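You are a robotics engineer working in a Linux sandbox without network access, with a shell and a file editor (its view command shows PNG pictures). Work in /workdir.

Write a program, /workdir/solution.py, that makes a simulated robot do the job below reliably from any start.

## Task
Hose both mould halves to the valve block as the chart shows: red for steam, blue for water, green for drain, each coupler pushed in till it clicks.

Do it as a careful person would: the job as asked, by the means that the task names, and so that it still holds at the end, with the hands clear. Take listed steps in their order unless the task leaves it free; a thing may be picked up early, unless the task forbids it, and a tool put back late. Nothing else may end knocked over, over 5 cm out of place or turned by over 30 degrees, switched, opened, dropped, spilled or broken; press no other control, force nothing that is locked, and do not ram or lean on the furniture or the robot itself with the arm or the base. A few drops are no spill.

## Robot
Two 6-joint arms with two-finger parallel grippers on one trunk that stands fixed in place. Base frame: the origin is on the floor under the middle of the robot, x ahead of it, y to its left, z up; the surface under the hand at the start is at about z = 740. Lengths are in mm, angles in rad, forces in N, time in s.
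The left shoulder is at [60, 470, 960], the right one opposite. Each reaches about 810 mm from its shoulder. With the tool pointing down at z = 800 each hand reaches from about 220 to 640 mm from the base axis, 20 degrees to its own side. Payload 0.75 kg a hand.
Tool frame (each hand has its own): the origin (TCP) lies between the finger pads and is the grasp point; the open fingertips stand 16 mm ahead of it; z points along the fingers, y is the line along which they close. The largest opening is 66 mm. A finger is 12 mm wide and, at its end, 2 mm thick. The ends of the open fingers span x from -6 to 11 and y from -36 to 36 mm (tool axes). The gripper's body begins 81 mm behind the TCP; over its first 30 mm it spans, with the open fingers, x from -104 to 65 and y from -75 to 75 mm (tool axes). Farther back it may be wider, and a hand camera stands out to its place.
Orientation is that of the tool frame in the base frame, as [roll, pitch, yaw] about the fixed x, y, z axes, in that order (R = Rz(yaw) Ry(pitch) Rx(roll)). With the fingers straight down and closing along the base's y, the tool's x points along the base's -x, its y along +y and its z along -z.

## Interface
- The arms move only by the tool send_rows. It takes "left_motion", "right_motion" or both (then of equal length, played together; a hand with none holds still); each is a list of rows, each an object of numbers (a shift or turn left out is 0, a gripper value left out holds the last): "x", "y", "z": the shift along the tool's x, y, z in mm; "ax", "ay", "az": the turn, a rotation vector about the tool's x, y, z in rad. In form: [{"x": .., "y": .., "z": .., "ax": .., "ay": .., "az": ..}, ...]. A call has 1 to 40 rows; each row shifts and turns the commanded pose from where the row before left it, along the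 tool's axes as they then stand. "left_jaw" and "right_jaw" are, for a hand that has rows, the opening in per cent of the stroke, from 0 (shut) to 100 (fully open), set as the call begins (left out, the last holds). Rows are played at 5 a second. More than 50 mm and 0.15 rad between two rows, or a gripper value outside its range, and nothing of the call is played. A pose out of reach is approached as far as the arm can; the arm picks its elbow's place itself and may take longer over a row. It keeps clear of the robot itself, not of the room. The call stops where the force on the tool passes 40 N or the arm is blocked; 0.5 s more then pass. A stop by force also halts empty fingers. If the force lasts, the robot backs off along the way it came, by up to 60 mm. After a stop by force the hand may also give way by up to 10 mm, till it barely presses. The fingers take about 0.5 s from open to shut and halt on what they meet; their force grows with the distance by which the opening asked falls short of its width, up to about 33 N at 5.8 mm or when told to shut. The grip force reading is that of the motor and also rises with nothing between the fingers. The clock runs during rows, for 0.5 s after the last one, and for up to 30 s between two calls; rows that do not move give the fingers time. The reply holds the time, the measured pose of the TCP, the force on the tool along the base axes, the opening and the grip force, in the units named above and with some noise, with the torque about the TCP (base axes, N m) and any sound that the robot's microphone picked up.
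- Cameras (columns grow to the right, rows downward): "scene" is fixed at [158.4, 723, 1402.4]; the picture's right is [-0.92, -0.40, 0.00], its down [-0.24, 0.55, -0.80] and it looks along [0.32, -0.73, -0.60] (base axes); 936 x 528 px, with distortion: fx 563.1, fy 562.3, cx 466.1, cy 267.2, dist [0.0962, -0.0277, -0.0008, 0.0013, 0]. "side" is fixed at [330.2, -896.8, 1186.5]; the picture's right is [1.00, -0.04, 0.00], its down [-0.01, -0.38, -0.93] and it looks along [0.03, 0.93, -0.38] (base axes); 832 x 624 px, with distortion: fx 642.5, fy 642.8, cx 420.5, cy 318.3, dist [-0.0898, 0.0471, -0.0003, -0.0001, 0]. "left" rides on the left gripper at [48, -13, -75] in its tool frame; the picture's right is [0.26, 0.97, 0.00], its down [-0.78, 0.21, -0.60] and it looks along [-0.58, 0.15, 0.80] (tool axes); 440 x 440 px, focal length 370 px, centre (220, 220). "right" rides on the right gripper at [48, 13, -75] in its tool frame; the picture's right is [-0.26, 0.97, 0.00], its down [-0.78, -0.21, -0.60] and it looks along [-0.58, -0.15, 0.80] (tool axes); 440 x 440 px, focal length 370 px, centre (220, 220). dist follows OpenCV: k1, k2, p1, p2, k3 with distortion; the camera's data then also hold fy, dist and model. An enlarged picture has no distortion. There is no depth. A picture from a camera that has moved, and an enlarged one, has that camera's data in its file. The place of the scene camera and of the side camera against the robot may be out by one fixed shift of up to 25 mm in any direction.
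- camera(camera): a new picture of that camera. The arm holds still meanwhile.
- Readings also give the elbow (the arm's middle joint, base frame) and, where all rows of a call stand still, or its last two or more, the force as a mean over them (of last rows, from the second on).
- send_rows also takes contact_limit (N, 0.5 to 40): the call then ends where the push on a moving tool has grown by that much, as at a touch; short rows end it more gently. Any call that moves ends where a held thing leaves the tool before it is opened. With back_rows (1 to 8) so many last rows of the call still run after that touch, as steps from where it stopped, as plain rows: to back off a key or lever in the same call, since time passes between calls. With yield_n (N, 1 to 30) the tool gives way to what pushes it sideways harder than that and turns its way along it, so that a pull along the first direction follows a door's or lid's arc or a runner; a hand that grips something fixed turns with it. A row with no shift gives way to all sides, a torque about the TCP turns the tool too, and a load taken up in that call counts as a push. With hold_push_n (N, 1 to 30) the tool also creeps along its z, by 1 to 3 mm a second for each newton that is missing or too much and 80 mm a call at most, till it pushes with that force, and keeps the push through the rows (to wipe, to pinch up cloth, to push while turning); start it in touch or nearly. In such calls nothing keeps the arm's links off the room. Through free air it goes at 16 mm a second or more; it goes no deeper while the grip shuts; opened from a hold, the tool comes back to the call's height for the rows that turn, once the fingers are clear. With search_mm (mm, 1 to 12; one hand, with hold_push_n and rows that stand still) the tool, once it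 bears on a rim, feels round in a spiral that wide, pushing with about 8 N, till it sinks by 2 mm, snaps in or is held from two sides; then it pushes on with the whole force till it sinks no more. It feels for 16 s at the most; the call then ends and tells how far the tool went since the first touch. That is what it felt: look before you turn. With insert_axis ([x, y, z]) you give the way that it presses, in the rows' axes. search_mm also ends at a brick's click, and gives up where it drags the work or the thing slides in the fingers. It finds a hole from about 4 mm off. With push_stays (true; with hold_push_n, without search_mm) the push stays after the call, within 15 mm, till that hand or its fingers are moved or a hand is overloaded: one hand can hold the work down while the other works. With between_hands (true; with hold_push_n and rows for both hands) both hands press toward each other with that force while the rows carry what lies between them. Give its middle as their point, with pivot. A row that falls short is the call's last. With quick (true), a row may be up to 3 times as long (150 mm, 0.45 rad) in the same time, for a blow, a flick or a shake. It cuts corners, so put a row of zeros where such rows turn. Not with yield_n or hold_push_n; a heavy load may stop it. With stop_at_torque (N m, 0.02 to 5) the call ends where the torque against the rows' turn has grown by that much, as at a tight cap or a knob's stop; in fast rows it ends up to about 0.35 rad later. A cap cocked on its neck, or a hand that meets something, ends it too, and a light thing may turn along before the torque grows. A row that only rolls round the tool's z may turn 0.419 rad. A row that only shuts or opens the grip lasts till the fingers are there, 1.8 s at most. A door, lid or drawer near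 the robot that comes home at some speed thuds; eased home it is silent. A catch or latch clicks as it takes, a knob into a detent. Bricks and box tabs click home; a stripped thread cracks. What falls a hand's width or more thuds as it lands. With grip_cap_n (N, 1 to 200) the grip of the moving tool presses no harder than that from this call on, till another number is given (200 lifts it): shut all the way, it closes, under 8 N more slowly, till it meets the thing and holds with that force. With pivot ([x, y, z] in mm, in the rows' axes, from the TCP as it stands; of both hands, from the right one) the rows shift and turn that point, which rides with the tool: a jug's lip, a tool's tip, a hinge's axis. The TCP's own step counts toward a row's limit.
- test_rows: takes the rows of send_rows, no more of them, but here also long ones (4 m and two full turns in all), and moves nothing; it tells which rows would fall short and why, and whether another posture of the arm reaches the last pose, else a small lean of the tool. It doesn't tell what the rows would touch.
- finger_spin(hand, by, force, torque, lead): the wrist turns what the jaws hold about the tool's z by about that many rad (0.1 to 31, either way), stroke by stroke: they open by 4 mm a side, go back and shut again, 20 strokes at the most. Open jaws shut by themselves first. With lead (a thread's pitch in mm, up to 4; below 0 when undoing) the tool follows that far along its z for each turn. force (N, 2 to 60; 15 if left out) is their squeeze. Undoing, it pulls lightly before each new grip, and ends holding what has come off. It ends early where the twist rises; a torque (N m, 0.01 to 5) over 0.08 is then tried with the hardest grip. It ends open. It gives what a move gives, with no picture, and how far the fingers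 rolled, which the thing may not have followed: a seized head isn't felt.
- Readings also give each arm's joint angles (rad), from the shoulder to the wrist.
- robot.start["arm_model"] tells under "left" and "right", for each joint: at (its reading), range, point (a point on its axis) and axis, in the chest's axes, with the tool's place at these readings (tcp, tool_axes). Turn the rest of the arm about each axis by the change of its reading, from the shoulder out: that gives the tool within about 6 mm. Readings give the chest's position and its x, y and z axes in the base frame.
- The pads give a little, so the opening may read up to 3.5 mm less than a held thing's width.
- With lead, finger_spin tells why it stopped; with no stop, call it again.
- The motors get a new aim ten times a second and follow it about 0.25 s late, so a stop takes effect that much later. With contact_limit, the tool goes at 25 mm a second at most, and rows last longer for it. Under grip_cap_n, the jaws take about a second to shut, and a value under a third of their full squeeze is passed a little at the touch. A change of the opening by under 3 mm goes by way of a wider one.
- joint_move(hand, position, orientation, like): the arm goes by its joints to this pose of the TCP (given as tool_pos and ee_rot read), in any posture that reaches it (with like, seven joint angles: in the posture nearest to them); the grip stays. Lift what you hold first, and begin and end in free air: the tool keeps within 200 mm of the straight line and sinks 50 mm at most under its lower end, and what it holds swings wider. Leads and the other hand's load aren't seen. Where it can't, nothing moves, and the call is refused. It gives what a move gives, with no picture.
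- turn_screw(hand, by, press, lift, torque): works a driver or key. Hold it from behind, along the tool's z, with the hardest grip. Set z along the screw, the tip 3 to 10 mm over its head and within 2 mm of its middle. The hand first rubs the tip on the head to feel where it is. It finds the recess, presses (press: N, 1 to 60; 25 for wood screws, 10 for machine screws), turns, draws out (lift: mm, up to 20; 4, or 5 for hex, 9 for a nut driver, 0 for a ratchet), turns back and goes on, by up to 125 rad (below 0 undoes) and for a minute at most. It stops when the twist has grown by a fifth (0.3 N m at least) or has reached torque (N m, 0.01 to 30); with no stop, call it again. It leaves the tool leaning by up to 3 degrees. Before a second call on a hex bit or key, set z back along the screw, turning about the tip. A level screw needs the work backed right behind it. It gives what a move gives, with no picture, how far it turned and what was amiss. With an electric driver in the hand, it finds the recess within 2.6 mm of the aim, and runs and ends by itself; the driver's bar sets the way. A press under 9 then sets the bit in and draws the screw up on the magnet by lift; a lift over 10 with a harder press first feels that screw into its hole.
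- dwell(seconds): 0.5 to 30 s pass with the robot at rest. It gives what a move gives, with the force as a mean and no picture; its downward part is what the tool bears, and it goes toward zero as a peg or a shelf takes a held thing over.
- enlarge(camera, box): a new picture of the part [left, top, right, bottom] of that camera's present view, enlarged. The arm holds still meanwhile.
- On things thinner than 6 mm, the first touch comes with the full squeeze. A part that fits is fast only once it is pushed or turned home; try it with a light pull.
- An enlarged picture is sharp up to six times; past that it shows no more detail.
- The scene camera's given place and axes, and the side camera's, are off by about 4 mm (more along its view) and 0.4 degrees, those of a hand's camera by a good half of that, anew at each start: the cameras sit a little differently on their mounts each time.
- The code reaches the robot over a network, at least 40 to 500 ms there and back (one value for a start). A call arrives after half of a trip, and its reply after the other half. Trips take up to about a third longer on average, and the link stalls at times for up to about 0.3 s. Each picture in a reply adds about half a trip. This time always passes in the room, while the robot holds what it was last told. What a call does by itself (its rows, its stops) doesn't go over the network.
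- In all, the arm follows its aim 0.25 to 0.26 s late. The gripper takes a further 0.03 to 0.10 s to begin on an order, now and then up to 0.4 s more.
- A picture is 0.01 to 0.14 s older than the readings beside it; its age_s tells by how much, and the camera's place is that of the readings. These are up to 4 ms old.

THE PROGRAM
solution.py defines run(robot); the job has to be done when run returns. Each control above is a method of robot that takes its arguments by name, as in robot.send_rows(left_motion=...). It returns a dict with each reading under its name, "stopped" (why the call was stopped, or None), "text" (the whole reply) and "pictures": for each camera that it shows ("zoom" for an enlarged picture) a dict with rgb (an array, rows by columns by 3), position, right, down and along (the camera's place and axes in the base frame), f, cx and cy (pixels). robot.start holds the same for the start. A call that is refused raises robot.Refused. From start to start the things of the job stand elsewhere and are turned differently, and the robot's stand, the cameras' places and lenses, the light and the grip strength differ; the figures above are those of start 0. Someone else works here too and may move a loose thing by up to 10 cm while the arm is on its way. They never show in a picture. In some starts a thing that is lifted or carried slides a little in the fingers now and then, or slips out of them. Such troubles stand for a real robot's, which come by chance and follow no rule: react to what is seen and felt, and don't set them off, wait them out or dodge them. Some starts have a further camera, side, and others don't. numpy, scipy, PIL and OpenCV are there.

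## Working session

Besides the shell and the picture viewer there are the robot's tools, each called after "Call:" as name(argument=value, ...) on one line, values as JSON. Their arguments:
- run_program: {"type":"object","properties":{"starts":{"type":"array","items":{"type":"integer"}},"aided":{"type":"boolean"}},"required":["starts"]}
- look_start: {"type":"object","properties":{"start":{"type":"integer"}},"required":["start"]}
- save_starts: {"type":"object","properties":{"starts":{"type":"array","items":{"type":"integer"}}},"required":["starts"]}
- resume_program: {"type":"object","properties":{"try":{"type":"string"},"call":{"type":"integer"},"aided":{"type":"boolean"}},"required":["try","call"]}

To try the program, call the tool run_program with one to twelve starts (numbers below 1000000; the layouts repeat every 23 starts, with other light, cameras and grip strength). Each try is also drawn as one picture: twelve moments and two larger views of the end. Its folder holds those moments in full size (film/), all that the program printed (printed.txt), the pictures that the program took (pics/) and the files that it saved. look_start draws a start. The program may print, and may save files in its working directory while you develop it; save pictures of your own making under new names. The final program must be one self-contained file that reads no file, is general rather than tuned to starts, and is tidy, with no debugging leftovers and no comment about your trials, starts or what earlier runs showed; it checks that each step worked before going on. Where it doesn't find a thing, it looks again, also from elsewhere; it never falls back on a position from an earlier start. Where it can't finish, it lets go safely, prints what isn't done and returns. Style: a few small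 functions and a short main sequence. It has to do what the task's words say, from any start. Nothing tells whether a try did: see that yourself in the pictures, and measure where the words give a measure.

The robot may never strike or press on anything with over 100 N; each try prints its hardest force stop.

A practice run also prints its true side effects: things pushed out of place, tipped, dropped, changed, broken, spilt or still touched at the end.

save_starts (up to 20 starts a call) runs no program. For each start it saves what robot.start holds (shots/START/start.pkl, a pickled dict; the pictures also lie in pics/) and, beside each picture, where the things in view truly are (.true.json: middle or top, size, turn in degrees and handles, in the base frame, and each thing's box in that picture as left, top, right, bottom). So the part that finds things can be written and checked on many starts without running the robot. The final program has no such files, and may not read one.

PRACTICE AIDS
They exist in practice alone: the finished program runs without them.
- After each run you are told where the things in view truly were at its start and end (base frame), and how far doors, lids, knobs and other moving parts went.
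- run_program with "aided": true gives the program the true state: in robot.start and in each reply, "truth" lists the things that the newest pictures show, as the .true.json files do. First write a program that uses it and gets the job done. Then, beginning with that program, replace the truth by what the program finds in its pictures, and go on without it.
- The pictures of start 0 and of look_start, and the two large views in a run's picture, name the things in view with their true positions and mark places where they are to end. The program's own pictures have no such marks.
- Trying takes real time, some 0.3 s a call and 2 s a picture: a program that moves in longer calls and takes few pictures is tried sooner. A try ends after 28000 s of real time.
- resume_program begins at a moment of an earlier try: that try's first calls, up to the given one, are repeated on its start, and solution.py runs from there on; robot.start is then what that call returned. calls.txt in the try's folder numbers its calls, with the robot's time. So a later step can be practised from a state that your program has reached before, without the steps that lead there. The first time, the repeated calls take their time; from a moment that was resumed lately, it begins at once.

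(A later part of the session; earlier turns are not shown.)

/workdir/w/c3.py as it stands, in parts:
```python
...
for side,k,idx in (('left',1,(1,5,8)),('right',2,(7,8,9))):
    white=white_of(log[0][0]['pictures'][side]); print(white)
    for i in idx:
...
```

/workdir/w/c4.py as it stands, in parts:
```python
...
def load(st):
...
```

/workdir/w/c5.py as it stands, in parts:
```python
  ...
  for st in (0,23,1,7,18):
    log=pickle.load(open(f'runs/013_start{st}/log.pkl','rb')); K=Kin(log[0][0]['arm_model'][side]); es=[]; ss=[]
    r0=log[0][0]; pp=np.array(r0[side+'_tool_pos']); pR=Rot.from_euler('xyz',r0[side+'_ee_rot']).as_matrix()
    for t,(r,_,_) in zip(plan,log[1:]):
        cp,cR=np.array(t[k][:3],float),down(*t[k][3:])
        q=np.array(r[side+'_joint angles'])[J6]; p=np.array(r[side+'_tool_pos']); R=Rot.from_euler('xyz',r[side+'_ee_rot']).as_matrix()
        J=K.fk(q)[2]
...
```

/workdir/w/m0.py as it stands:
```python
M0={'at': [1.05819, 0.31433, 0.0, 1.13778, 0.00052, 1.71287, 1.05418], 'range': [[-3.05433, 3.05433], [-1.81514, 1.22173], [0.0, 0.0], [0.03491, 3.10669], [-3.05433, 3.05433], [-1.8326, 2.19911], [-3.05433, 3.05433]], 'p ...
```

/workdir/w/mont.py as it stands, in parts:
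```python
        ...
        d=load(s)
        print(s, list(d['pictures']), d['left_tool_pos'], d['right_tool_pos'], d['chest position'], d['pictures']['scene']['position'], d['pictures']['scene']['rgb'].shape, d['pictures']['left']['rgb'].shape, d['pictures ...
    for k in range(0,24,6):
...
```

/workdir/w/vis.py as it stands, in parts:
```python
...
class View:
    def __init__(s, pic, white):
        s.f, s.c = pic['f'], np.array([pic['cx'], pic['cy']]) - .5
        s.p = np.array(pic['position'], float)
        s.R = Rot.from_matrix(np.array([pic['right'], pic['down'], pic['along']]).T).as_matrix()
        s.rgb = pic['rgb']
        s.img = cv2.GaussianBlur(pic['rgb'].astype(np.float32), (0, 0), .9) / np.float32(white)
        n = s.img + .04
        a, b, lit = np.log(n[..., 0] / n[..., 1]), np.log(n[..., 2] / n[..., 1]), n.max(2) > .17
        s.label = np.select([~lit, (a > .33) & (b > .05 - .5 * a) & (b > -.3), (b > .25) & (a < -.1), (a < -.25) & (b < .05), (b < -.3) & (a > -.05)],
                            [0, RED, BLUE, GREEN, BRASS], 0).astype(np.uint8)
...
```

```bash
mkdir -p /workdir/src && cd /workdir && cat > src/a_core.py <<'E'
"""Hose both mould halves to the valve block, colour to colour, each coupler pushed in till it clicks.

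The row of ports serves as a calibration target for both arms and their cameras. All poses are
4 x 4 matrices in the true base frame; lengths are in mm, angles in rad, forces in N.
"""
from collections import namedtuple

import cv2
import numpy as np
from scipy import ndimage
from scipy.optimize import least_squares
from scipy.spatial.transform import Rotation

UP = np.array([0., 0., 1.])
TABLE = 740.
AXIS_Z = TABLE + 9.5                 # height of a lying coupler's axis
PORT_Z = TABLE + 40.
RED, BLUE, GREEN, BRASS = 1, 2, 3, 4
COLOUR_NAMES = {RED: 'red', BLUE: 'blue', GREEN: 'green'}
HUES = np.array([[0, 0, 0], [.82, -.41, -.41], [-.62, -.15, .77], [-.68, .73, -.05], [.56, .23, -.79]])

# The twelve ports from left to right: mould A, valves to A, valves to B, mould B.
PORT_ALONG = np.array([310, 260, 210, 118, 72, 26, -26, -72, -118, -210, -260, -310.])
PORT_COLOUR = np.array([RED, BLUE, GREEN] * 4)
PORT_BLOCK = np.array([0] * 3 + [1] * 6 + [2] * 3)
GROUP_NAMES = ('mould A', 'valve to A', 'valve to B', 'mould B')
DISC_RADIUS = 15.5

# A coupler is measured along its axis from the middle of its colour band.
TIP = 35.5
NIPPLE = 15.

STIFFNESS = np.array([100., 350., 390., 50., 140., 10.])   # of the joints, N m / rad
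REACH = 585.                         # from shoulder to wrist, with the elbow still bent
WRIST = 200.                         # from wrist to TCP

Part = namedtuple('Part', 'colour at axis quality')


class Trouble(Exception):
    """A step did not work and has to be begun anew."""


# ---------------------------------------------------------------- geometry

def unit(v):
    return v / np.linalg.norm(v, axis=-1, keepdims=True)


def norm(v):
    return np.linalg.norm(v, axis=-1)


def direction(yaw, tilt=0.):
    return np.array([np.cos(yaw) * np.cos(tilt), np.sin(yaw) * np.cos(tilt), np.sin(tilt)])


def across(axis):
    """The level direction to the left of an axis, and the one above it."""
    left = unit(np.array([-axis[1], axis[0], 0.]))
    return left, np.cross(axis, left)


def pose(position, axes):
    T = np.eye(4)
    T[:3, :3], T[:3, 3] = axes, position
    return T


def shifted(T, by):
    return pose(T[:3, 3] + by, T[:3, :3])


def turn(rotvec):
    return Rotation.from_rotvec(rotvec).as_matrix()


def difference(T, start):
    """Shift and rotation vector that lead from one pose to another."""
    spin = Rotation.from_matrix(T[..., :3, :3] @ np.swapaxes(start[..., :3, :3], -1, -2))
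    return np.concatenate([T[..., :3, 3] - start[..., :3, 3], spin.as_rotvec()], -1)


def hand_axes(axis, pitch=0., roll=0.):
    """Fingers down astride an axis and looking along it, then leaning back and to the right."""
    left, up = across(axis)
    return turn(roll * axis) @ turn(-pitch * left) @ np.column_stack([-axis, left, -up])


# ---------------------------------------------------------------- pictures

class View:
    """A hand picture with its pixels sorted by colour."""

    def __init__(self, arm, picture):
        self.arm, self.q = arm, arm.q
        self.f, self.centre = picture['f'], np.array([picture['cx'], picture['cy']]) - .5
        self.rgb = picture['rgb']  #D
        self.image = cv2.GaussianBlur(picture['rgb'].astype(np.float32), (0, 0), .9) / np.float32(arm.white)
        lifted = self.image + .04
        a, b = np.log(lifted[..., 0] / lifted[..., 1]), np.log(lifted[..., 2] / lifted[..., 1])
        self.label = np.select(
            [lifted.max(2) < .17, (a > .33) & (b > .05 - .5 * a) & (b > -.3), (b > .25) & (a < -.1),
             (a < -.25) & (b < .05), (b < -.3) & (a > -.05)], [0, RED, BLUE, GREEN, BRASS], 0).astype(np.uint8)
        self.place()

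    def place(self):
        T = self.arm.camera_pose(self.q)
        self.eye, self.axes = T[:3, 3], T[:3, :3]

    def pixel(self, points):
        seen = (points - self.eye) @ self.axes
        return seen[..., :2] / np.maximum(seen[..., 2:], 1) * self.f + self.centre

    def ray(self, pixels):
        flat = (pixels - self.centre) / self.f
        return unit(np.concatenate([flat, np.ones_like(flat[..., :1])], -1) @ self.axes.T)

    def on_level(self, pixels, z):
        ray = self.ray(pixels)
        return self.eye + ray * (z - self.eye[2]) / np.minimum(ray[..., 2:], -1e-3)

    def colours(self, pixels):
        return ndimage.map_coordinates(self.label, [pixels[..., 1], pixels[..., 0]], order=0)

    def edges(self, pixels, normals, inner, outer, reach):
        """Where the colour turns from inner to outer along each normal, and whether it does."""
        steps = np.linspace(-reach, reach, 2 * int(max(8, 2 * reach)) + 1)
        lines = pixels[:, None] + steps[:, None] * normals[:, None]
        hue = unit(HUES[inner] - HUES[outer])
        profile = sum(hue[:, k, None] * ndimage.map_coordinates(self.image[..., k], [lines[..., 1], lines[..., 0]], order=1)
                      for k in range(3))
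        slope = -np.gradient(profile, steps, axis=1)
        peak, top = slope.argmax(1), slope.max(1)
        weight = np.maximum(slope - .6 * top[:, None], 0) * (abs(steps - steps[peak, None]) < 3)
        found = pixels + normals * (weight @ steps / (weight.sum(1) + 1e-9))[:, None]
        good = (top > .008) & (peak > 0) & (peak < len(steps) - 1) & (abs(found - len(self.label) / 2) < len(self.label) / 2 - 4).all(1)
        return found, good & (self.colours(found - 3 * normals) == inner) & (self.colours(found + 3 * normals) == outer)


def surface(at, axis, eye, along, around, radius):
    """Points and normals on a round part; `around` runs from -1 to 1 over the side that the eye sees."""
    left, up = across(axis)
    x, y = (eye - at) @ up, (eye - at) @ left
    angle = np.arctan2(y, x) + around * np.arccos(np.minimum(radius / np.hypot(x, y), .9))
    normal = np.cos(angle)[..., None] * up + np.sin(angle)[..., None] * left
    return at + along[..., None] * axis + radius[..., None] * normal, normal


# Outline points of a coupler: along, around, radius, outward way along the axis (0 on the flanks),
# inner and outer colour (-1 is the band's own).
COUPLER_OUTLINE = np.array(
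    [(s, t, 9.5, way, inner, outer) for t in np.linspace(-.8, .8, 17)
     for s, way, inner, outer in ((-4.5, -1, -1, BRASS), (4.5, 1, -1, BRASS), (19., 1, BRASS, 0))]
    + [(s, t, 9.5, 0, -1, 0) for t in (-1, 1) for s in np.linspace(-3, 3, 5)]
    + [(s, t, 9.5, 0, BRASS, 0) for t in (-1, 1) for s in np.linspace(9.5, 17, 6)]
    + [(s, t, 9.35, 0, BRASS, 0) for t in (-1, 1) for s in (-6.5, -5.5, 5.5, 6.8)]).T


def coupler_outline(colour, at, axis, eye):
    along, around, radius, way, inner, outer = COUPLER_OUTLINE
    points, normal = surface(at, axis, eye, along, around, radius)
    rim = way[:, None] != 0
    return (points, np.where(rim, np.cross(axis, normal), axis), np.where(rim, way[:, None] * axis, normal),
            np.where(inner < 0, colour, inner).astype(int), outer.astype(int))


def disc_outline(colour, at, axis, eye):
    left, up = across(axis)
    angle = np.linspace(0, 2 * np.pi, 72, endpoint=False)[:, None]
    normal = np.cos(angle) * up + np.sin(angle) * left
    return at + DISC_RADIUS * normal, np.cross(axis, normal), normal, np.full(72, colour), np.zeros(72, int)


def fit(view, outline, part, depth_spread, tilt_spread, yaw_spread=.4, reaches=(4, 2.5, 1)):
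    """Move a part till its outline lies on the picture's edges; quality is the share that does."""
    ray = unit(part.at - view.eye)
    basis = np.array([*across(ray), ray])
    scale = view.f / norm(part.at - view.eye)
    angles = np.array([np.arctan2(part.axis[1], part.axis[0]), np.arcsin(part.axis[2])])
    prior = (.1 / np.array([10, 10, depth_spread, yaw_spread, tilt_spread])) ** 2

    def model(x):
        return outline(part.colour, part.at + x[:3] @ basis, direction(*angles + x[3:]), view.eye)

    def misfit(x):
        return ((view.pixel(model(x)[0]) - found) * normals).sum(1)[good] / scale

    x = np.zeros(5)
    for reach in reaches:
        points, tangent, outward, inner, outer = model(x)
        pixels = view.pixel(points)
        normals = unit(view.pixel(points + .1 * tangent) - pixels)[:, ::-1] * [1, -1]
        normals *= np.sign(((view.pixel(points + .1 * outward) - pixels) * normals).sum(1))[:, None]
        found, good = view.edges(pixels, normals, inner, outer, max(2.5, reach * scale))
        if good.sum() < 10:
            return part._replace(quality=0.)
        error = misfit(x)
        slope = np.array([misfit(x + 1e-4 * e) - error for e in np.eye(5)]).T / 1e-4
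        step = np.zeros(5)
        for width in np.array([8, 4, 2, 1, 1, 1]) * (.1 * reach + .05):
            weight = 1 / (1 + ((error + slope @ step) / width) ** 2)
            step = -np.linalg.solve(slope.T * weight @ slope + np.diag(prior), slope.T * weight @ error + prior * x)
        x = x + step
    quality = (abs(misfit(x)) < max(.3, .8 / scale)).sum() / len(good)
    view.__dict__.setdefault('fits', []).append((view.pixel(model(x)[0]), found, good, misfit(x)))  #D
    return Part(part.colour, part.at + x[:3] @ basis, direction(*angles + x[3:]), quality)


def likeness(view, colour, at, axis):
    """Share of a coupler's near side that shows the colours it should."""
    along, around = np.meshgrid([-3., 0, 3, -7, 7, 10, 13, 16, 19], np.linspace(-.6, .6, 5))
    seen = view.colours(view.pixel(surface(at, axis, view.eye, along, around, np.array(9.4))[0]))
    return .45 * (seen[:, :3] == colour).mean() + .1 * (seen[:, 3] == BRASS).mean() + .45 * (seen[:, 4:] == BRASS).mean()


def find_discs(view):
    """Ports: colour discs round a dark hole."""
    for colour in COLOUR_NAMES:
        contours, tree = cv2.findContours(np.uint8(view.label == colour), cv2.RETR_CCOMP, cv2.CHAIN_APPROX_NONE)
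        for hole, (_, _, _, parent) in zip(contours, tree[0] if contours else []):
            if parent < 0 or len(hole) < 8 or not .04 < cv2.contourArea(hole) / cv2.contourArea(contours[parent]) < .3:
                continue
            ray = view.ray(hole[:, 0].mean(0))
            depth = view.f * DISC_RADIUS / cv2.minEnclosingCircle(contours[parent])[1]
            guess = Part(colour, view.eye + ray * depth / (ray @ view.axes[:, 2]), direction(0), 0)
            disc = fit(view, disc_outline, guess, 30, .1, .2)
            if disc.quality > .8 and abs(disc.at[2] - PORT_Z) < 60:
                yield disc


def find_couplers(view, colour):
    """Couplers: a colour band with brass on both sides, the longer piece towards the nipple."""
    rows, columns = np.indices(view.label.shape)
    pixel_size = norm(view.on_level(np.dstack([columns, rows]), AXIS_Z) - view.eye) / view.f
    to_brass = cv2.distanceTransform(np.uint8(view.label != BRASS), cv2.DIST_L2, 3) * pixel_size
    count, index, _, middles = cv2.connectedComponentsWithStats(np.uint8((view.label == colour) & (to_brass < 6)), connectivity=4)
    axes = np.array([direction(yaw) for yaw in np.arange(0, 2 * np.pi, .2)])
    found = []
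    for i in range(1, count):
        size = pixel_size[index == i]
        if len(size) < 15 or (size ** 2).sum() < 25 or size.mean() > 2:
            continue

        def centre(axis, z):
            back = -view.ray(middles[i])
            bulge = 7.4 * unit(back - (back @ axis) * axis)
            return view.on_level(middles[i], z + bulge[2]) - bulge

        best = None
        for z in (AXIS_Z, PORT_Z):
            scores = np.array([likeness(view, colour, centre(axis, z), axis) for axis in axes])
            if scores.max() > .45 and (best is None or best.quality < .55):
                axis = unit(np.maximum(scores - scores.max() + .15, 0) @ axes)
                part = fit(view, coupler_outline, Part(colour, centre(axis, z), axis, 0), 10, .15)
                if best is None or part.quality > best.quality:
                    best = part
        if best and best.quality > .25 and likeness(view, colour, best.at, best.axis) > .55:
            found.append(best)
    return distinct(found)


def distinct(parts):
    """Of several sightings of one thing, the clearest."""
    kept = []
    for part in sorted(parts, key=lambda p: -p.quality):
        if all(other.colour != part.colour or norm((other.at - part.at)[:2]) > 15 for other in kept):
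            kept.append(part)
    return kept


# ---------------------------------------------------------------- arms

class Arm:
    """One arm: `q` are its joint readings, `aim` what it was told, `errors` its calibration."""

    def __init__(self, robot, side):
        self.robot, self.side = robot, side
        self.sign = 1 if side == 'left' else -1
        model = robot.start['arm_model'][side]
        self.used = [j for j, (low, high) in enumerate(model['range']) if high > low]
        self.rest = np.array(model['at'])[self.used]
        chest = np.array(robot.start['chest position']).round()
        points = np.array(model['point'])[self.used] + chest
        self.shoulder = points[1]
        self.twists = []
        for axis, point in zip(unit(np.array(model['axis'])[self.used]), points):
            spin = np.cross(np.eye(3), axis)
            self.twists.append(np.block([[spin, -spin @ point[:, None]], [np.zeros(4)]]))
        self.home = pose(model['tcp'] + chest, Rotation.from_matrix(np.transpose(model['tool_axes'])).as_matrix())
        self.errors = np.zeros(12)       # joint offsets, then shift and turn of the camera on its mount
        self.note(robot.start)
        self.aim = self.q
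        picture = robot.start['pictures'][side]
        self.mount = np.linalg.inv(self.forward(self.q)) @ self.picture_pose(picture)
        near = picture['rgb'][:140].reshape(-1, 3).astype(float)
        self.white = np.median(near[near.sum(1) >= np.median(near.sum(1))], 0)
        self.holding = False

    @staticmethod
    def picture_pose(picture):
        axes = np.transpose([picture['right'], picture['down'], picture['along']])
        return pose(picture['position'], Rotation.from_matrix(axes).as_matrix())

    def forward(self, q):
        T = self.home
        for j in reversed(range(6)):
            angle, twist = (q - self.rest)[..., j, None, None], self.twists[j]
            T = (np.eye(4) + np.sin(angle) * twist + (1 - np.cos(angle)) * (twist @ twist)) @ T
        return T

    def jacobian(self, q):
        return difference(self.forward(q + 1e-5 * np.eye(6)), self.forward(q)).T / 1e-5

    def inverse(self, T, q):
        for _ in range(40):
            step = np.linalg.solve(self.jacobian(q), difference(T, self.forward(q)))
            q = q + step / max(1, abs(step).max() / .3)
            if abs(step).max() < 1e-5:
                break
        return q

    def stretch(self, T):
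        return norm(T[:3, 3] - WRIST * T[:3, 2] - self.shoulder)

    def joints_for(self, T):
        """The readings at which the hand truly has this pose, or comes nearest to it."""
        out = T[:3, 3] - WRIST * T[:3, 2] - self.shoulder
        T = shifted(T, unit(out) * min(0, REACH + 12 - norm(out)))
        q = self.rest.copy()
        q[0] = -np.arctan2(out[1], out[0])
        q[5] = q[0] + np.arctan2(-T[1, 0], -T[0, 0])
        q = self.inverse(T, q) - self.errors[:6]
        q[5] = np.clip((q[5] + np.pi) % (2 * np.pi) - np.pi, -3, 3)
        return q

    @property
    def hand(self):
        return self.forward(self.q + self.errors[:6])

    def camera_pose(self, q, errors=None):
        errors = self.errors if errors is None else errors
        return self.forward(q + errors[:6]) @ self.mount @ pose(errors[6:9], turn(errors[9:]))

    def note(self, reply):
        read = pose(reply[self.side + '_tool_pos'], Rotation.from_euler('xyz', reply[self.side + '_ee_rot']).as_matrix())
        self.q = self.inverse(read, np.array(reply[self.side + '_joint angles'])[self.used])
        self.width = reply[self.side + '_width']

    def look(self):
        picture = self.robot.camera(camera=self.side)['pictures'][self.side]
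        self.q = self.inverse(self.picture_pose(picture) @ np.linalg.inv(self.mount), self.q)
        return View(self, picture)

    def rows_to(self, goal, step):
        """Rows along a straight line to these joint angles; they become the aim."""
        path = self.forward(np.linspace(self.aim, goal, 30))
        turned = norm(difference(path[1:], path[:-1])[:, 3:]).max() * 29
        count = int(max(norm(path[-1, :3, 3] - path[0, :3, 3]) / step, turned / .14)) + 1
        path = self.forward(np.linspace(self.aim, goal, count + 1))
        path[:, :3, 3] = np.linspace(path[0, :3, 3], path[-1, :3, 3], count + 1)
        self.aim = goal
        steps = difference(np.linalg.inv(path[:-1]) @ path[1:], np.eye(4))
        return [dict(zip(('x', 'y', 'z', 'ax', 'ay', 'az'), row.tolist())) for row in steps]
E
cat > src/b_bench.py <<'E'


# ---------------------------------------------------------------- the row of ports

def port_places(layout):
    """Middles and inward axes of the ports; layout is the row's x, y, yaw and each mould's departure from it."""
    x, y, yaw = (layout[:3] + np.array([layout[3:6], [0, 0, 0], layout[6:9]]))[PORT_BLOCK].T
    middle = np.array([260., 0, -260])[PORT_BLOCK]
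    left = np.column_stack([-np.sin(yaw), np.cos(yaw), 0 * yaw])
    places = (np.column_stack([x, y, np.full(12, PORT_Z)]) + middle[:, None] * direction(layout[2] + np.pi / 2)
              + (PORT_ALONG - middle)[:, None] * left)
    return places, np.cross(left, UP)


class Row:
    """The ports as seen so far; fitting them to all sightings also calibrates the arms."""

    ARM_SPREAD = np.r_[np.radians([1.5, .4, .6, 3.5, 2, 2.5]), 3, 3, 4, np.radians([.3, .3, .3])]
    LAYOUT_SPREAD = np.array([100, 100, .3, 2, 2, .01, 2, 2, .01])

    def __init__(self, arms):
        self.arms, self.sightings, self.layout = arms, [], None

    def add(self, view):
        for disc in find_discs(view):
            self.sightings.append((view.arm, view.q, disc.colour, (disc.at - view.eye) @ view.axes))

    def seen_at(self):
        return np.array([(arm.camera_pose(q) @ np.r_[seen, 1])[:3] for arm, q, _, seen in self.sightings])

    def match(self, layout, points):
        colours = np.array([s[2] for s in self.sightings])
        gaps = norm(points[:, None] - port_places(layout)[0]) + 1e3 * (colours[:, None] != PORT_COLOUR)
        return gaps.argmin(1), gaps.min(1)

    def first_guess(self):
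        points = self.seen_at()
        guesses = [np.r_[np.median(points[:, 0]), y, yaw, np.zeros(6)] for y in range(-400, 400, 10) for yaw in (-.3, -.15, 0, .15, .3)]
        return min(guesses, key=lambda g: np.minimum(self.match(g, points)[1], 100).sum())

    def solve(self, tolerance):
        ports, gaps = self.match(self.layout, self.seen_at())
        owner = np.array([self.arms.index(s[0]) for s in self.sightings])
        q, seen = np.array([s[1] for s in self.sightings]), np.array([s[3] for s in self.sightings])
        spread = np.r_[self.ARM_SPREAD, self.ARM_SPREAD, self.LAYOUT_SPREAD]
        expected = np.r_[np.zeros(24), self.layout[:3], np.zeros(6)]

        def misfit(x):
            places, errors = port_places(x[24:])[0], []
            for k, arm in enumerate(self.arms):
                use = (owner == k) & (gaps < tolerance)
                cameras = arm.camera_pose(q[use], x[12 * k:12 * k + 12])
                model = np.einsum('nk,nkj->nj', places[ports[use]] - cameras[:, :3, 3], cameras[:, :3, :3])
                ratio = seen[use, 2:] / model[:, 2:]
                errors += [((model * ratio - seen[use])[:, :2] / (.15 + .001 * seen[use, 2:])).ravel(), (ratio.ravel() - 1) / .015]
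            errors = np.concatenate(errors)
            return np.r_[errors / (1 + (errors * 4 / tolerance) ** 2) ** .25, (x - expected) / spread]

        x = least_squares(misfit, np.r_[self.arms[0].errors, self.arms[1].errors, self.layout], x_scale=spread, max_nfev=20, xtol=1e-4).x
        self.arms[0].errors, self.arms[1].errors, self.layout = x[:12], x[12:24], x[24:]
        self.places, self.axes = port_places(self.layout)

    def refit(self):
        """Returns which ports have been seen where the fit has them."""
        if len(self.sightings) < 6:
            return set()
        if self.layout is None:
            self.layout = self.first_guess()
            self.solve(100)
        self.solve(30)
        self.solve(8)
        ports, gaps = self.match(self.layout, self.seen_at())
        return set(ports[gaps < 12])
E
cat > w/t1.py <<'E'
import sys, pickle, time
exec(open('src/a_core.py').read()+open('src/b_bench.py').read())
np.set_printoptions(precision=1, suppress=True, linewidth=220)
class Fake: pass
COL={'red':1,'blu':2,'gre':3}
for st in (0,23,1,7,18):
    log=pickle.load(open(f'runs/013_start{st}/log.pkl','rb')); rob=Fake(); rob.start=log[0][0]
    truth={(t['name'],tuple(t['centre'])):t for e in log[1:] for k in (1,2) for t in e[k].get('truth',[]) if 'coupler' in t['name']}
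    TC=[(COL[t['name'][:3]],np.array(t['centre'])+[0,0,.3]-8*direction(np.radians(t['yaw']+90)),np.radians(t['yaw']+90)) for t in truth.values()]
    arms=[Arm(rob,'left'),Arm(rob,'right')]; V=[[View(a,rob.start['pictures'][a.side]) for a in arms]]
    for e in log[1:]:
        vs=[]
        for a,k in zip(arms,(1,2)):
            a.note(e[0]); rob.camera=lambda camera: e[k]; vs.append(a.look())
        V.append(vs)
    for use in ((0,1,2,3),(0,1,2,3,5,7),(0,1,2,3,5,7,8,9),range(12)):
        for a in arms: a.errors=np.zeros(12)
        row=Row(arms); t=time.time()
        for i in use:
            for v in V[i]: v.place(); row.add(v)
        t1=time.time(); seen=row.refit(); t2=time.time()
        print(st,len(use),'n',len(row.sightings),'ports',len(seen),'t %.1f %.1f'%(t1-t,t2-t1),row.layout[:2],np.degrees(row.layout[2]).round(1),row.layout[3:],*[np.r_[np.degrees(a.errors[:6]),a.errors[6:9]] for a in arms])
    E=[];t=time.time()
    for vs in V:
        for v in vs:
            v.place()
            for c in (1,2,3):
                for p in find_couplers(v,c):
                    m=min((x for x in TC if x[0]==c),key=lambda x:norm(x[1]-p.at))
                    if norm(m[1]-p.at)<40: E.append(np.r_[p.at-m[1],np.degrees((np.arctan2(p.axis[1],p.axis[0])-m[2]+np.pi)%(2*np.pi)-np.pi),np.degrees(p.axis[2]),p.quality,norm(p.at-v.eye)])
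    E=np.array(E); near=E[:,6]<220
    print('   couplers',len(E),'t',round(time.time()-t,1),'near',np.median(E[near],0),E[near].std(0),'far',np.median(E[~near],0),E[~near].std(0))
E
python3 w/t1.py
```

```text
0 4 n 25 ports 12 t 0.1 0.1 [517.4 -22.3] -0.8 [-0.6  0.8  0.  -0.1 -0.4  0. ] [ 0.7  0.1 -0.1 -1.7 -0.4  2.   0.7  0.2 -0.8] [-0.3  0.1  0.2 -0.4  1.2 -0.3 -0.6  0.9 -1.4]
0 6 n 31 ports 12 t 0.1 0.1 [516.2 -20.8] -0.6 [-0.6  0.3  0.   0.4  0.1  0. ] [ 0.8 -0.1 -0.1 -1.6 -0.2  2.1  0.6  0.5 -0. ] [-0.3  0.3 -0.2 -0.3  1.5 -0.5 -0.4  1.5 -0.3]
0 8 n 43 ports 12 t 0.2 0.2 [516.3 -22.8] -0.6 [-0.1  0.5 -0.   0.2  0.1  0. ] [ 0.9 -0.1  0.  -1.6 -0.3  2.2 -0.5  0.9  0.1] [-0.3  0.3 -0.3 -0.2  1.5 -0.5 -2.3  1.7  0.5]
0 12 n 65 ports 12 t 0.2 0.1 [514.4 -21.4] -0.4 [ 0.1 -0.2 -0.   0.6  0.   0. ] [ 0.9  0.1  0.1 -1.6 -0.1  2.3  0.1  2.7 -1. ] [-0.1  0.3 -0.  -0.2  1.4 -0.5 -2.4  2.6  0.5]
   couplers 47 t 2.2 near [ -3.   -0.8  -0.7   0.2   1.2   0.7 198.4] [ 2.1  0.9  1.6 42.7  1.8  0.1 16.5] far [ -1.2  -0.5  -3.4  -0.3   0.9   0.7 352.9] [ 4.4  2.5  7.2  1.2  2.8  0.1 87.7]
23 4 n 29 ports 12 t 0.1 0.1 [515.8 -23.1] -0.5 [-0.6  0.5  0.  -0.4 -0.  -0. ] [ 1.   0.2  0.4 -2.1 -0.5  2.7  1.2 -0.4  1. ] [-0.3 -0.1 -0.2 -0.2  1.7 -0.4 -1.1  1.9 -2.9]
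23 6 n 37 ports 12 t 0.1 0.1 [515.6 -23.4] -0.5 [-0.6 -0.   0.   0.   0.  -0. ] [ 0.8  0.1  0.  -1.7 -0.   2.4  0.9  0.2  3.9] [-0.4  0.3 -0.3 -0.2  1.6 -0.5 -1.5  2.5 -5.5]
23 8 n 50 ports 12 t 0.2 0.1 [516.4 -22. ] -0.4 [-0.2 -0.   0.   0.   0.  -0. ] [ 0.8  0.1  0.1 -1.6 -0.1  2.4  1.7  0.7  4.6] [-0.3  0.3 -0.3 -0.2  1.6 -0.5 -1.2  3.  -4.2]
23 12 n 70 ports 12 t 0.2 0.2 [516. -22.] -0.4 [-0.1 -0.1  0.   0.1  0.   0. ] [ 0.9  0.1  0.  -1.7 -0.   2.5  2.1  1.2  4.9] [-0.2  0.3 -0.1 -0.2  1.4 -0.4 -1.4  3.9 -4.6]
   couplers 48 t 2.3 near [ -2.1  -1.5  -0.   -0.2   0.9   0.7 196.1] [ 1.6  0.6  1.  40.5  1.6  0.1 17.3] far [ -0.8  -1.4  -3.7  -0.3   0.8   0.6 353.7] [ 3.   1.6  4.4  1.3  2.4  0.1 69. ]
1 4 n 31 ports 12 t 0.1 0.1 [569.6  27.8] -0.2 [-0.2  0.3  0.  -0.2 -0.6 -0. ] [-1.2  0.   0.   3.9 -0.3  2.   0.6  1.2  0.2] [ 0.4  0.1 -0.1 -1.2  0.9  2.5 -1.1 -0.  -0.3]
1 6 n 41 ports 12 t 0.1 0.2 [567.6  27.8] -0.2 [-0.1  0.2  0.  -0.1 -0.1 -0. ] [-1.2  0.  -0.1  3.8 -0.1  2.1  0.7 -0.   0.3] [ 0.1  0.1 -0.3 -0.9  1.1  2.  -1.4 -0.9 -1.1]
1 8 n 53 ports 12 t 0.2 0.2 [569.   27.6] -0.2 [ 0.2  0.3 -0.   0.   0.1 -0. ] [-1.1  0.  -0.1  3.8 -0.1  2.2  0.7  0.4  1.7] [ 0.1  0.2 -0.5 -1.   1.2  1.9 -2.  -0.8 -0.2]
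1 12 n 79 ports 12 t 0.3 0.2 [569.2  27.4] -0.3 [ 0.1  0.3  0.   0.   0.1 -0. ] [-1.1  0.1 -0.3  3.8  0.1  2.1  0.9  0.5  2. ] [ 0.   0.3 -0.5 -1.   1.2  2.  -1.8 -0.2 -0.7]
   couplers 60 t 2.0 near [  0.6  -2.5  -0.4  -0.5   0.7   0.7 205.5] [ 1.4  0.6  0.9 43.6  1.   0.1 14.2] far [  4.5  -1.8  -3.6  -0.5   1.4   0.7 344.7] [ 3.5  2.6  5.   1.2  1.2  0.1 87.1]
7 4 n 23 ports 12 t 0.1 0.1 [519.  136.6] 1.0 [ 0.1  0.3  0.  -0.5 -0.6 -0. ] [ 0.5  0.4  0.2 -3.7  0.9  1.2  0.7  0.1 -0.5] [ 0.9 -0.  -0.2 -0.  -2.1 -2.3 -0.5  0.7 -1.3]
7 6 n 30 ports 12 t 0.1 0.2 [517.  133.8] 0.8 [ 0.  -0.2 -0.  -0.1 -0.1  0. ] [ 0.7  0.3 -0.2 -3.6  1.3  1.   0.1 -0.   1.3] [ 0.7 -0.1 -0.2  0.2 -1.8 -2.3 -0.1  0.4 -1.7]
7 8 n 44 ports 12 t 0.1 0.1 [518.8 136.2] 0.7 [ 0.   0.1 -0.   0.3 -0.   0. ] [ 0.6  0.5 -0.4 -3.6  1.4  0.8  1.9  0.7  2.3] [ 0.8 -0.1 -0.2  0.  -1.9 -2.4  1.   0.8 -0.3]
7 12 n 59 ports 12 t 0.2 0.1 [518.2 137.4] 0.7 [-0.1 -0.1  0.   0.3 -0.   0. ] [ 0.6  0.5 -0.4 -3.6  1.4  0.9  2.7  1.4  1.9] [ 0.9 -0.1 -0.1  0.  -2.  -2.4  1.3  1.4 -0. ]
   couplers 38 t 2.1 near [ -4.    4.2   0.    1.5  -0.    0.7 200.2] [ 6.2  8.   1.9 88.5  5.9  0.1 16.4] far [  2.3   6.8 -11.    0.1   1.9   0.7 388.9] [  5.6   8.7   8.3 103.6   5.4   0.1  97.8]
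18 4 n 24 ports 9 t 0.1 0.1 [570.7 128.2] -0.7 [ 0.  -0.  -0.   0.2 -0.4  0. ] [ 0.9 -0.  -0.1 -2.  -1.9  0.1 -0.3 -0.6 -0. ] [-0.7  0.1  0.3  0.8  0.  -0.4  0.7  0.   1.1]
18 6 n 35 ports 12 t 0.1 0.1 [570.2 129.9] -0.7 [ 0.  -0.5  0.   0.4 -0.2  0. ] [ 1.4 -0.  -0.1 -2.3 -1.7  0.9 -1.1 -0.   0.6] [-0.6 -0.   0.   0.9  0.4 -0.6  1.7  0.4  3.6]
18 8 n 50 ports 12 t 0.2 0.2 [572.5 127.4] -0.8 [-0.   0.   0.   0.8 -0.2  0. ] [ 1.3  0.1 -0.3 -2.5 -1.8  0.8 -2.5 -0.1  1.4] [-0.7  0.  -0.1  0.9  0.4 -0.6  0.3  0.6  5.4]
18 12 n 69 ports 12 t 0.2 0.2 [572.4 127.6] -0.6 [ 0.1 -0.   0.   0.5 -0.1  0. ] [ 1.3  0.2 -0.3 -2.5 -1.8  0.8 -3.1  0.5  0.7] [-0.7  0.  -0.1  0.9  0.4 -0.7  0.4  0.2  5.7]
   couplers 45 t 2.1 near [  1.   -1.6   0.7  -0.8   0.5   0.7 211.5] [ 3.3  0.7  4.2  1.   1.7  0.1 17.8] far [  6.2  -2.1  -3.3  -1.4   1.8   0.6 305.2] [ 7.3  3.4  9.8  1.7  2.6  0.1 81.3]
```

```bash
cd /workdir && cat >> src/a_core.py <<'E'

    def send(self, rows, jaw=None, **options):
        if jaw is not None:
            options[self.side + '_jaw'] = min(100., jaw / .66)
        for first in range(0, len(rows), 40):
            reply = self.robot.send_rows(**{self.side + '_motion': rows[first:first + 40]}, **options)
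            self.note(reply)
            log_reply(self, reply)  #D
            if reply['stopped']:
                self.aim = self.q
                break
        return reply

    def move(self, *poses, step=45., exact=False, still=0, jaw=None):
        """Through these poses. An exact move goes on the way it came and makes up for the present lag."""
        lag = self.aim - self.q if exact else 0
        rows = [row for T in poses for row in self.rows_to(self.joints_for(T) + lag, step)]
        reply = self.send(rows + [{'x': 0.}] * still, jaw)
        log('   off', difference(self.hand, poses[-1])[:3], np.degrees(difference(self.hand, poses[-1])[3:]))  #D
        if self.holding and self.width < 12:
            self.holding = False
            raise Trouble('the coupler slipped out of the fingers')
        if reply['stopped']:
            raise Trouble('the move was stopped: %s' % reply['stopped'])

    def grip(self, jaw, rows=1):
        self.send([{'x': 0.}] * rows, jaw)
E
cat > src/c_skills.py <<'E'


# ---------------------------------------------------------------- looking

PARKED = np.array([300., 440., 1000.])


def park_pose(arm):
    return pose(PARKED * [1, arm.sign, 1], hand_axes(direction(0)))


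def move_both(arms, poses):
    rows = [arm.rows_to(arm.joints_for(T), 48.) for arm, T in zip(arms, poses)]
    count = min(40, max(map(len, rows)) + 1)
    reply = arms[0].robot.send_rows(**{arm.side + '_motion': (own + [{'x': 0.}] * count)[:count] for arm, own in zip(arms, rows)})
    for arm in arms:
        arm.note(reply)
        if reply['stopped']:
            arm.aim = arm.q


def survey(arms, row):
    """Pictures from above along the whole bench, then of the ports from near and askew."""
    views = []

    def look_from(*stations):
        move_both(arms, [pose(p, hand_axes(direction(yaw), pitch, roll)) for p, yaw, pitch, roll in stations])
        for arm in arms:
            views.append(arm.look())
            row.add(views[-1])

    for y in (100, 280, 460):
        look_from(([320, y, 1000], 0, 0, 0), ([320, y - 520, 1000], 0, 0, 0))
    row.refit()
    for ports, yaw, pitch, roll in (((1, 10), .55, .15, 0), ((4, 10), -.5, .3, 0), ((1, 7), 0, .4, .3)):
        stations = []
        for arm, port in zip(arms, ports):
            heading = row.layout[2] + yaw * arm.sign
            stations.append((row.places[port] - 135 * direction(heading) + 85 * UP, heading, pitch, -roll * arm.sign))
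        look_from(*stations)
    seen = row.refit()
    log('survey', sorted(seen), row.layout, *[np.r_[np.degrees(a.errors[:6]), a.errors[6:9]] for a in arms])  #D
    for view in views:
        view.place()
    return views


def overview_pose(arm, point, distance=290.):
    """A pose from which the point shows just clear of the fingertips, as nearly from above as the reach allows."""
    out = point - arm.shoulder
    for pitch in np.arange(0, .6, .1):
        axes = hand_axes(direction(np.arctan2(out[1], out[0])), pitch)
        T = pose(point - axes @ (arm.mount @ np.r_[distance * unit(np.array([0, -.25, 1])), 1])[:3], axes)
        if arm.stretch(T) < REACH - 10:
            break
    return T


# ---------------------------------------------------------------- picking

GRIP_ALONG = 4.                      # where the fingers take a coupler
JAW = 33.


def grasp_pose(part, pitch, roll):
    axes = hand_axes(part.axis, pitch, roll)
    T = pose(part.at + GRIP_ALONG * part.axis - 7 * axes[:, 2], axes)
    lowest = min((T @ [x, y, 16, 1])[2] for x in (-6, 6) for y in (-JAW / 2, JAW / 2))
    return shifted(T, axes[:, 2] / axes[2, 2] * max(0, TABLE + .5 - lowest))


def in_hand(arm, part):
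    T = arm.hand
    return part._replace(at=(part.at - T[:3, 3]) @ T[:3, :3], axis=part.axis @ T[:3, :3])


def in_room(arm, held):
    T = arm.hand
    return held._replace(at=T[:3, :3] @ held.at + T[:3, 3], axis=T[:3, :3] @ held.axis)


def pick(arm, part, pitch, roll):
    """Take the coupler; returns its place in the hand."""
    for _ in range(3):
        arm.move(shifted(grasp_pose(part, pitch, roll), 60 * UP - 8 * part.axis), still=1, jaw=JAW)
        view = arm.look()
        near = min(find_couplers(view, part.colour), key=lambda p: norm(p.at - part.at), default=None)
        log('close look', part, near)  #D
        keep(view, 'close')  #D
        if near is None or norm(near.at - part.at) > 45:
            raise Trouble('the coupler is not where it was')
        moved, part = norm(near.at - part.at) > 15 or near.axis @ part.axis < .95, near
        if not moved:
            break
    T = grasp_pose(part, pitch, roll)
    arm.move(shifted(T, 38 * UP), exact=True)
    arm.move(shifted(T, 21 * UP), exact=True)
    arm.move(T, exact=True, step=12)
    arm.grip(0, 2)
    if not 14 < arm.width < 21:
        raise Trouble('the fingers closed on %.0f mm, which is no coupler' % arm.width)
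    arm.holding = True
    held = in_hand(arm, part)
    log('held', held)  #D
    return held._replace(at=held.at * [1, 0, 1], axis=unit(held.axis * [1, 0, 1]))


def find_held(arm, view, held):
    """The coupler's place in the hand now; it may have slid or swung between the fingers."""
    grip = held.at + GRIP_ALONG * held.axis
    guesses = []
    for swing in (0, -.15, .15, -.3, .3, -.5, .5):
        axis = turn([0, swing, 0]) @ held.axis
        for slide in (0, -3, 3, -6, 6, -10, 10):
            for sink in (0, -3, 3):
                guesses.append(in_room(arm, held._replace(at=grip + (slide - GRIP_ALONG) * axis + [0, 0, sink], axis=axis)))
    likeliest = max(guesses, key=lambda g: likeness(view, g.colour, g.at, g.axis))
    part = max((fit(view, coupler_outline, g, 3, .15, .1, (3, 2, 1, .6)) for g in (guesses[0], likeliest)), key=lambda p: p.quality)
    log('find held', in_hand(arm, part), 'was', held)  #D
    if part.quality < .3:
        raise Trouble('the coupler cannot be made out between the fingers')
    return in_hand(arm, part)


def let_go(arm):
    arm.holding = False
    arm.grip(JAW, 1)
    T = arm.hand
    arm.move(shifted(T, -30 * T[:3, 2]), shifted(T, -30 * T[:3, 2] + 60 * UP))


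# ---------------------------------------------------------------- seating

def offer_pose(held, place, axis, roll, gap):
    """The hand's pose that has the coupler on the port's axis, its tip `gap` short of the face."""
    left = unit(np.array([0, 1., 0]) - held.axis[1] * held.axis)
    axes = turn(roll * axis) @ np.column_stack([axis, *across(axis)]) @ np.array([held.axis, left, np.cross(held.axis, left)])
    return pose(place - gap * axis - axes @ (held.at + TIP * held.axis), axes)


def depth_in(arm, held, place, axis):
    part = in_room(arm, held)
    tip = part.at + TIP * part.axis - place
    log('   tip', np.array([axis, *across(axis)]) @ tip, 'angle', np.degrees(np.array(across(axis)) @ part.axis))  #D
    return tip @ axis


def carry(arm, held, place, axis, roll, height=110.):
    start, goal = arm.hand, offer_pose(held, place, axis, roll, 42)
    lift = (TABLE + height - start[2, 3]) * UP
    back = min(0, (place - start[:3, 3]) @ axis - 70) * axis
    arm.move(shifted(start, 30 * UP), shifted(start, lift + back), shifted(goal, (TABLE + height - goal[2, 3]) * UP), goal, step=35)
    arm.move(offer_pose(held, place, axis, roll, 30))
    arm.move(offer_pose(held, place, axis, roll, 20), exact=True, still=1)


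def sight_port(view, colour, place, axis):
    disc = fit(view, disc_outline, Part(colour, place, axis, 0), .05, .002, .002, (4, 2, 1))
    log('port', disc.at - place, disc.quality)  #D
    return disc.at if disc.quality > .25 and norm(disc.at - place) < 5 else place


def press(arm, T, lag, force, point):
    """Rows that hold this pose while the soft joints wind up to give the force at the point."""
    torque = arm.jacobian(arm.q).T @ np.r_[force, np.cross(point - T[:3, 3], force)] / 1000
    return arm.rows_to(arm.joints_for(T) + lag + torque / STIFFNESS, 25.)


def seat(arm, held, place, axis, roll):
    view = arm.look()
    held = find_held(arm, view, held)
    place = sight_port(view, held.colour, place, axis)
    keep(view, 'port')  #D
    for gap in (13, 7, 2):
        arm.move(offer_pose(held, place, axis, roll, gap), exact=True, step=6)
        depth_in(arm, held, place, axis)  #D
    lag = arm.aim - arm.q
    arm.move(offer_pose(held, place, axis, roll, -6), exact=True, step=4)
    if depth_in(arm, held, place, axis) < 2.5:
        log('SEARCH')  #D
        aimed = arm.forward(arm.aim)[:3, :3]
        arm.send([{'x': 0.}] * 2, hold_push_n=9, search_mm=3, insert_axis=(axis @ aimed).tolist())
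        depth_in(arm, held, place, axis)  #D
        arm.send([{'x': 0.}] * 2)  #D
        depth_in(arm, held, place, axis)  #D
        arm.aim = arm.q + lag
        view = arm.look()
        held = find_held(arm, view, held)
        keep(view, 'in')  #D
        if depth_in(arm, held, place, axis) < 2.5:
            raise Trouble('the nipple did not find the hole')
        part = in_room(arm, held)
        off = part.at + TIP * part.axis - place
        place = place + off - (off @ axis) * axis
    clicked = False
    for force in (24, 28, 32, 36):
        log('PUSH', force)  #D
        reply = arm.send(press(arm, offer_pose(held, place, axis, roll, -10), lag, force * axis, place))
        clicked = 'snap' in reply['text']
        depth_in(arm, held, place, axis)  #D
        if clicked:
            break
    arm.send(arm.rows_to(arm.q, 35.))
    depth_in(arm, held, place, axis)  #D
    if not clicked:
        raise Trouble('no click')
E
cat > src/d_main.py <<'E'


def plan(arms, part, place, axis):
    best = None
    for arm in arms:
        for pitch in (.35, .45, .25, .55, .15):
            held = Part(part.colour, np.array([0, 0, 8.]), axis @ hand_axes(axis, pitch), 0)
            rolls = [r for r in (0, .15, -.15, .3, -.3) if arm.stretch(grasp_pose(part, pitch, r)) < REACH]
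            offers = [r for r in (0, .15, -.15, .3, -.3, .45, -.45) if arm.stretch(offer_pose(held, place, axis, r, -NIPPLE)) < REACH - 5]
            if rolls and offers:
                cost = abs(pitch - .35) * 2 + abs(rolls[0]) * 2 + abs(offers[0]) + abs(place[1] - arm.shoulder[1]) / 1000
                if best is None or cost < best[0]:
                    best = cost, arm, pitch, rolls[0], offers[0]
    if best is None:
        raise Trouble('out of reach')
    return best[1:]


def run(robot):
    arms = [Arm(robot, 'left'), Arm(robot, 'right')]
    row = Row(arms)
    views = survey(arms, row)
    move_both(arms, [park_pose(a) for a in arms])
    for colour, ports in ((BLUE, (4, 1)), (RED, (3, 0))):
        parts = sorted(distinct([p for v in views for p in find_couplers(v, colour)]), key=lambda p: -p.at[1])
        log(parts)
        spot = parts[1].at
        for port in ports:
            arm = arms[0]
            try:
                arm.move(overview_pose(arm, spot), still=1, jaw=66)
                view = arm.look()
                found = [p for p in find_couplers(view, colour) if p.at[2] < 770]
                keep(view, 'over')
                part = min(found, key=lambda p: norm(p.at - spot))
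                arm, pitch, roll, offer = plan(arms[:1], part, row.places[port], row.axes[port])
                log('PLAN', port, part, pitch, roll, offer)
                held = pick(arm, part, pitch, roll)
                carry(arm, held, row.places[port], row.axes[port], offer)
                seat(arm, held, row.places[port], row.axes[port], offer)
                print(port, 'ok', end='; ')
            except (Trouble, ValueError) as e:
                print(port, e, end='; '); log('TROUBLE', e)
            let_go(arm)
            spot = row.places[port] + [-60, 80, -30]
E
cat > src/debug.py <<'E'
import numpy as np, cv2, time
np.set_printoptions(precision=2, suppress=True, linewidth=250)
_log = open('log.txt', 'w'); _n = [0]
def _s(x):
    if isinstance(x, tuple) and hasattr(x, 'quality'): return '<%s %s %s q%.2f>' % (' RBG'[x.colour], np.round(x.at, 1), np.round(x.axis, 3).tolist(), x.quality)
    if isinstance(x, list): return '[' + ', '.join(map(_s, x)) + ']'
    if isinstance(x, float): return '%.2f' % x
    return str(x)
def log(*a): print(*map(_s, a), file=_log, flush=True)
def log_reply(arm, r):
    known = ('t:', 'left_', 'right_', 'chest', 'left joints', 'right joints', 'stops so')
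    log(arm.side[0], 't', r['t'], 'at', arm.hand[:3, 3].round(1), 'lag', ((arm.aim - arm.q) * 1e3).round().astype(int), 'F', r[arm.side + '_force'], 'w', arm.width, *[l for l in r['text'].split('\n') if not l.startswith(known)])
def keep(view, tag):
    im = cv2.resize(np.ascontiguousarray(view.rgb[:, :, ::-1]), None, fx=2, fy=2, interpolation=cv2.INTER_CUBIC)
    for px, e, ok, _ in getattr(view, 'fits', []):
        for a, b, o in zip(px, e, ok):
            cv2.circle(im, tuple(np.int32((a + .5) * 8)), 5, (255, 255, 255), -1, shift=2)
            if o: cv2.circle(im, tuple(np.int32((b + .5) * 8)), 5, (255, 0, 255), -1, shift=2)
    _n[0] += 1; cv2.imwrite('k%03d_%s.jpg' % (_n[0], tag), im); log('PIC', _n[0], tag)
E
cat > build.sh <<'E'
#!/bin/bash
cd /workdir
if [ "$1" = final ]; then cat src/a_core.py src/b_bench.py src/c_skills.py src/d_main.py | grep -v '#D$' > solution.py
else cat src/debug.py src/a_core.py src/b_bench.py src/c_skills.py src/d_main.py > solution.py; fi
python3 -m py_compile solution.py && wc -l solution.py
E
chmod +x build.sh; ./build.sh
```

```text
734 solution.py
```

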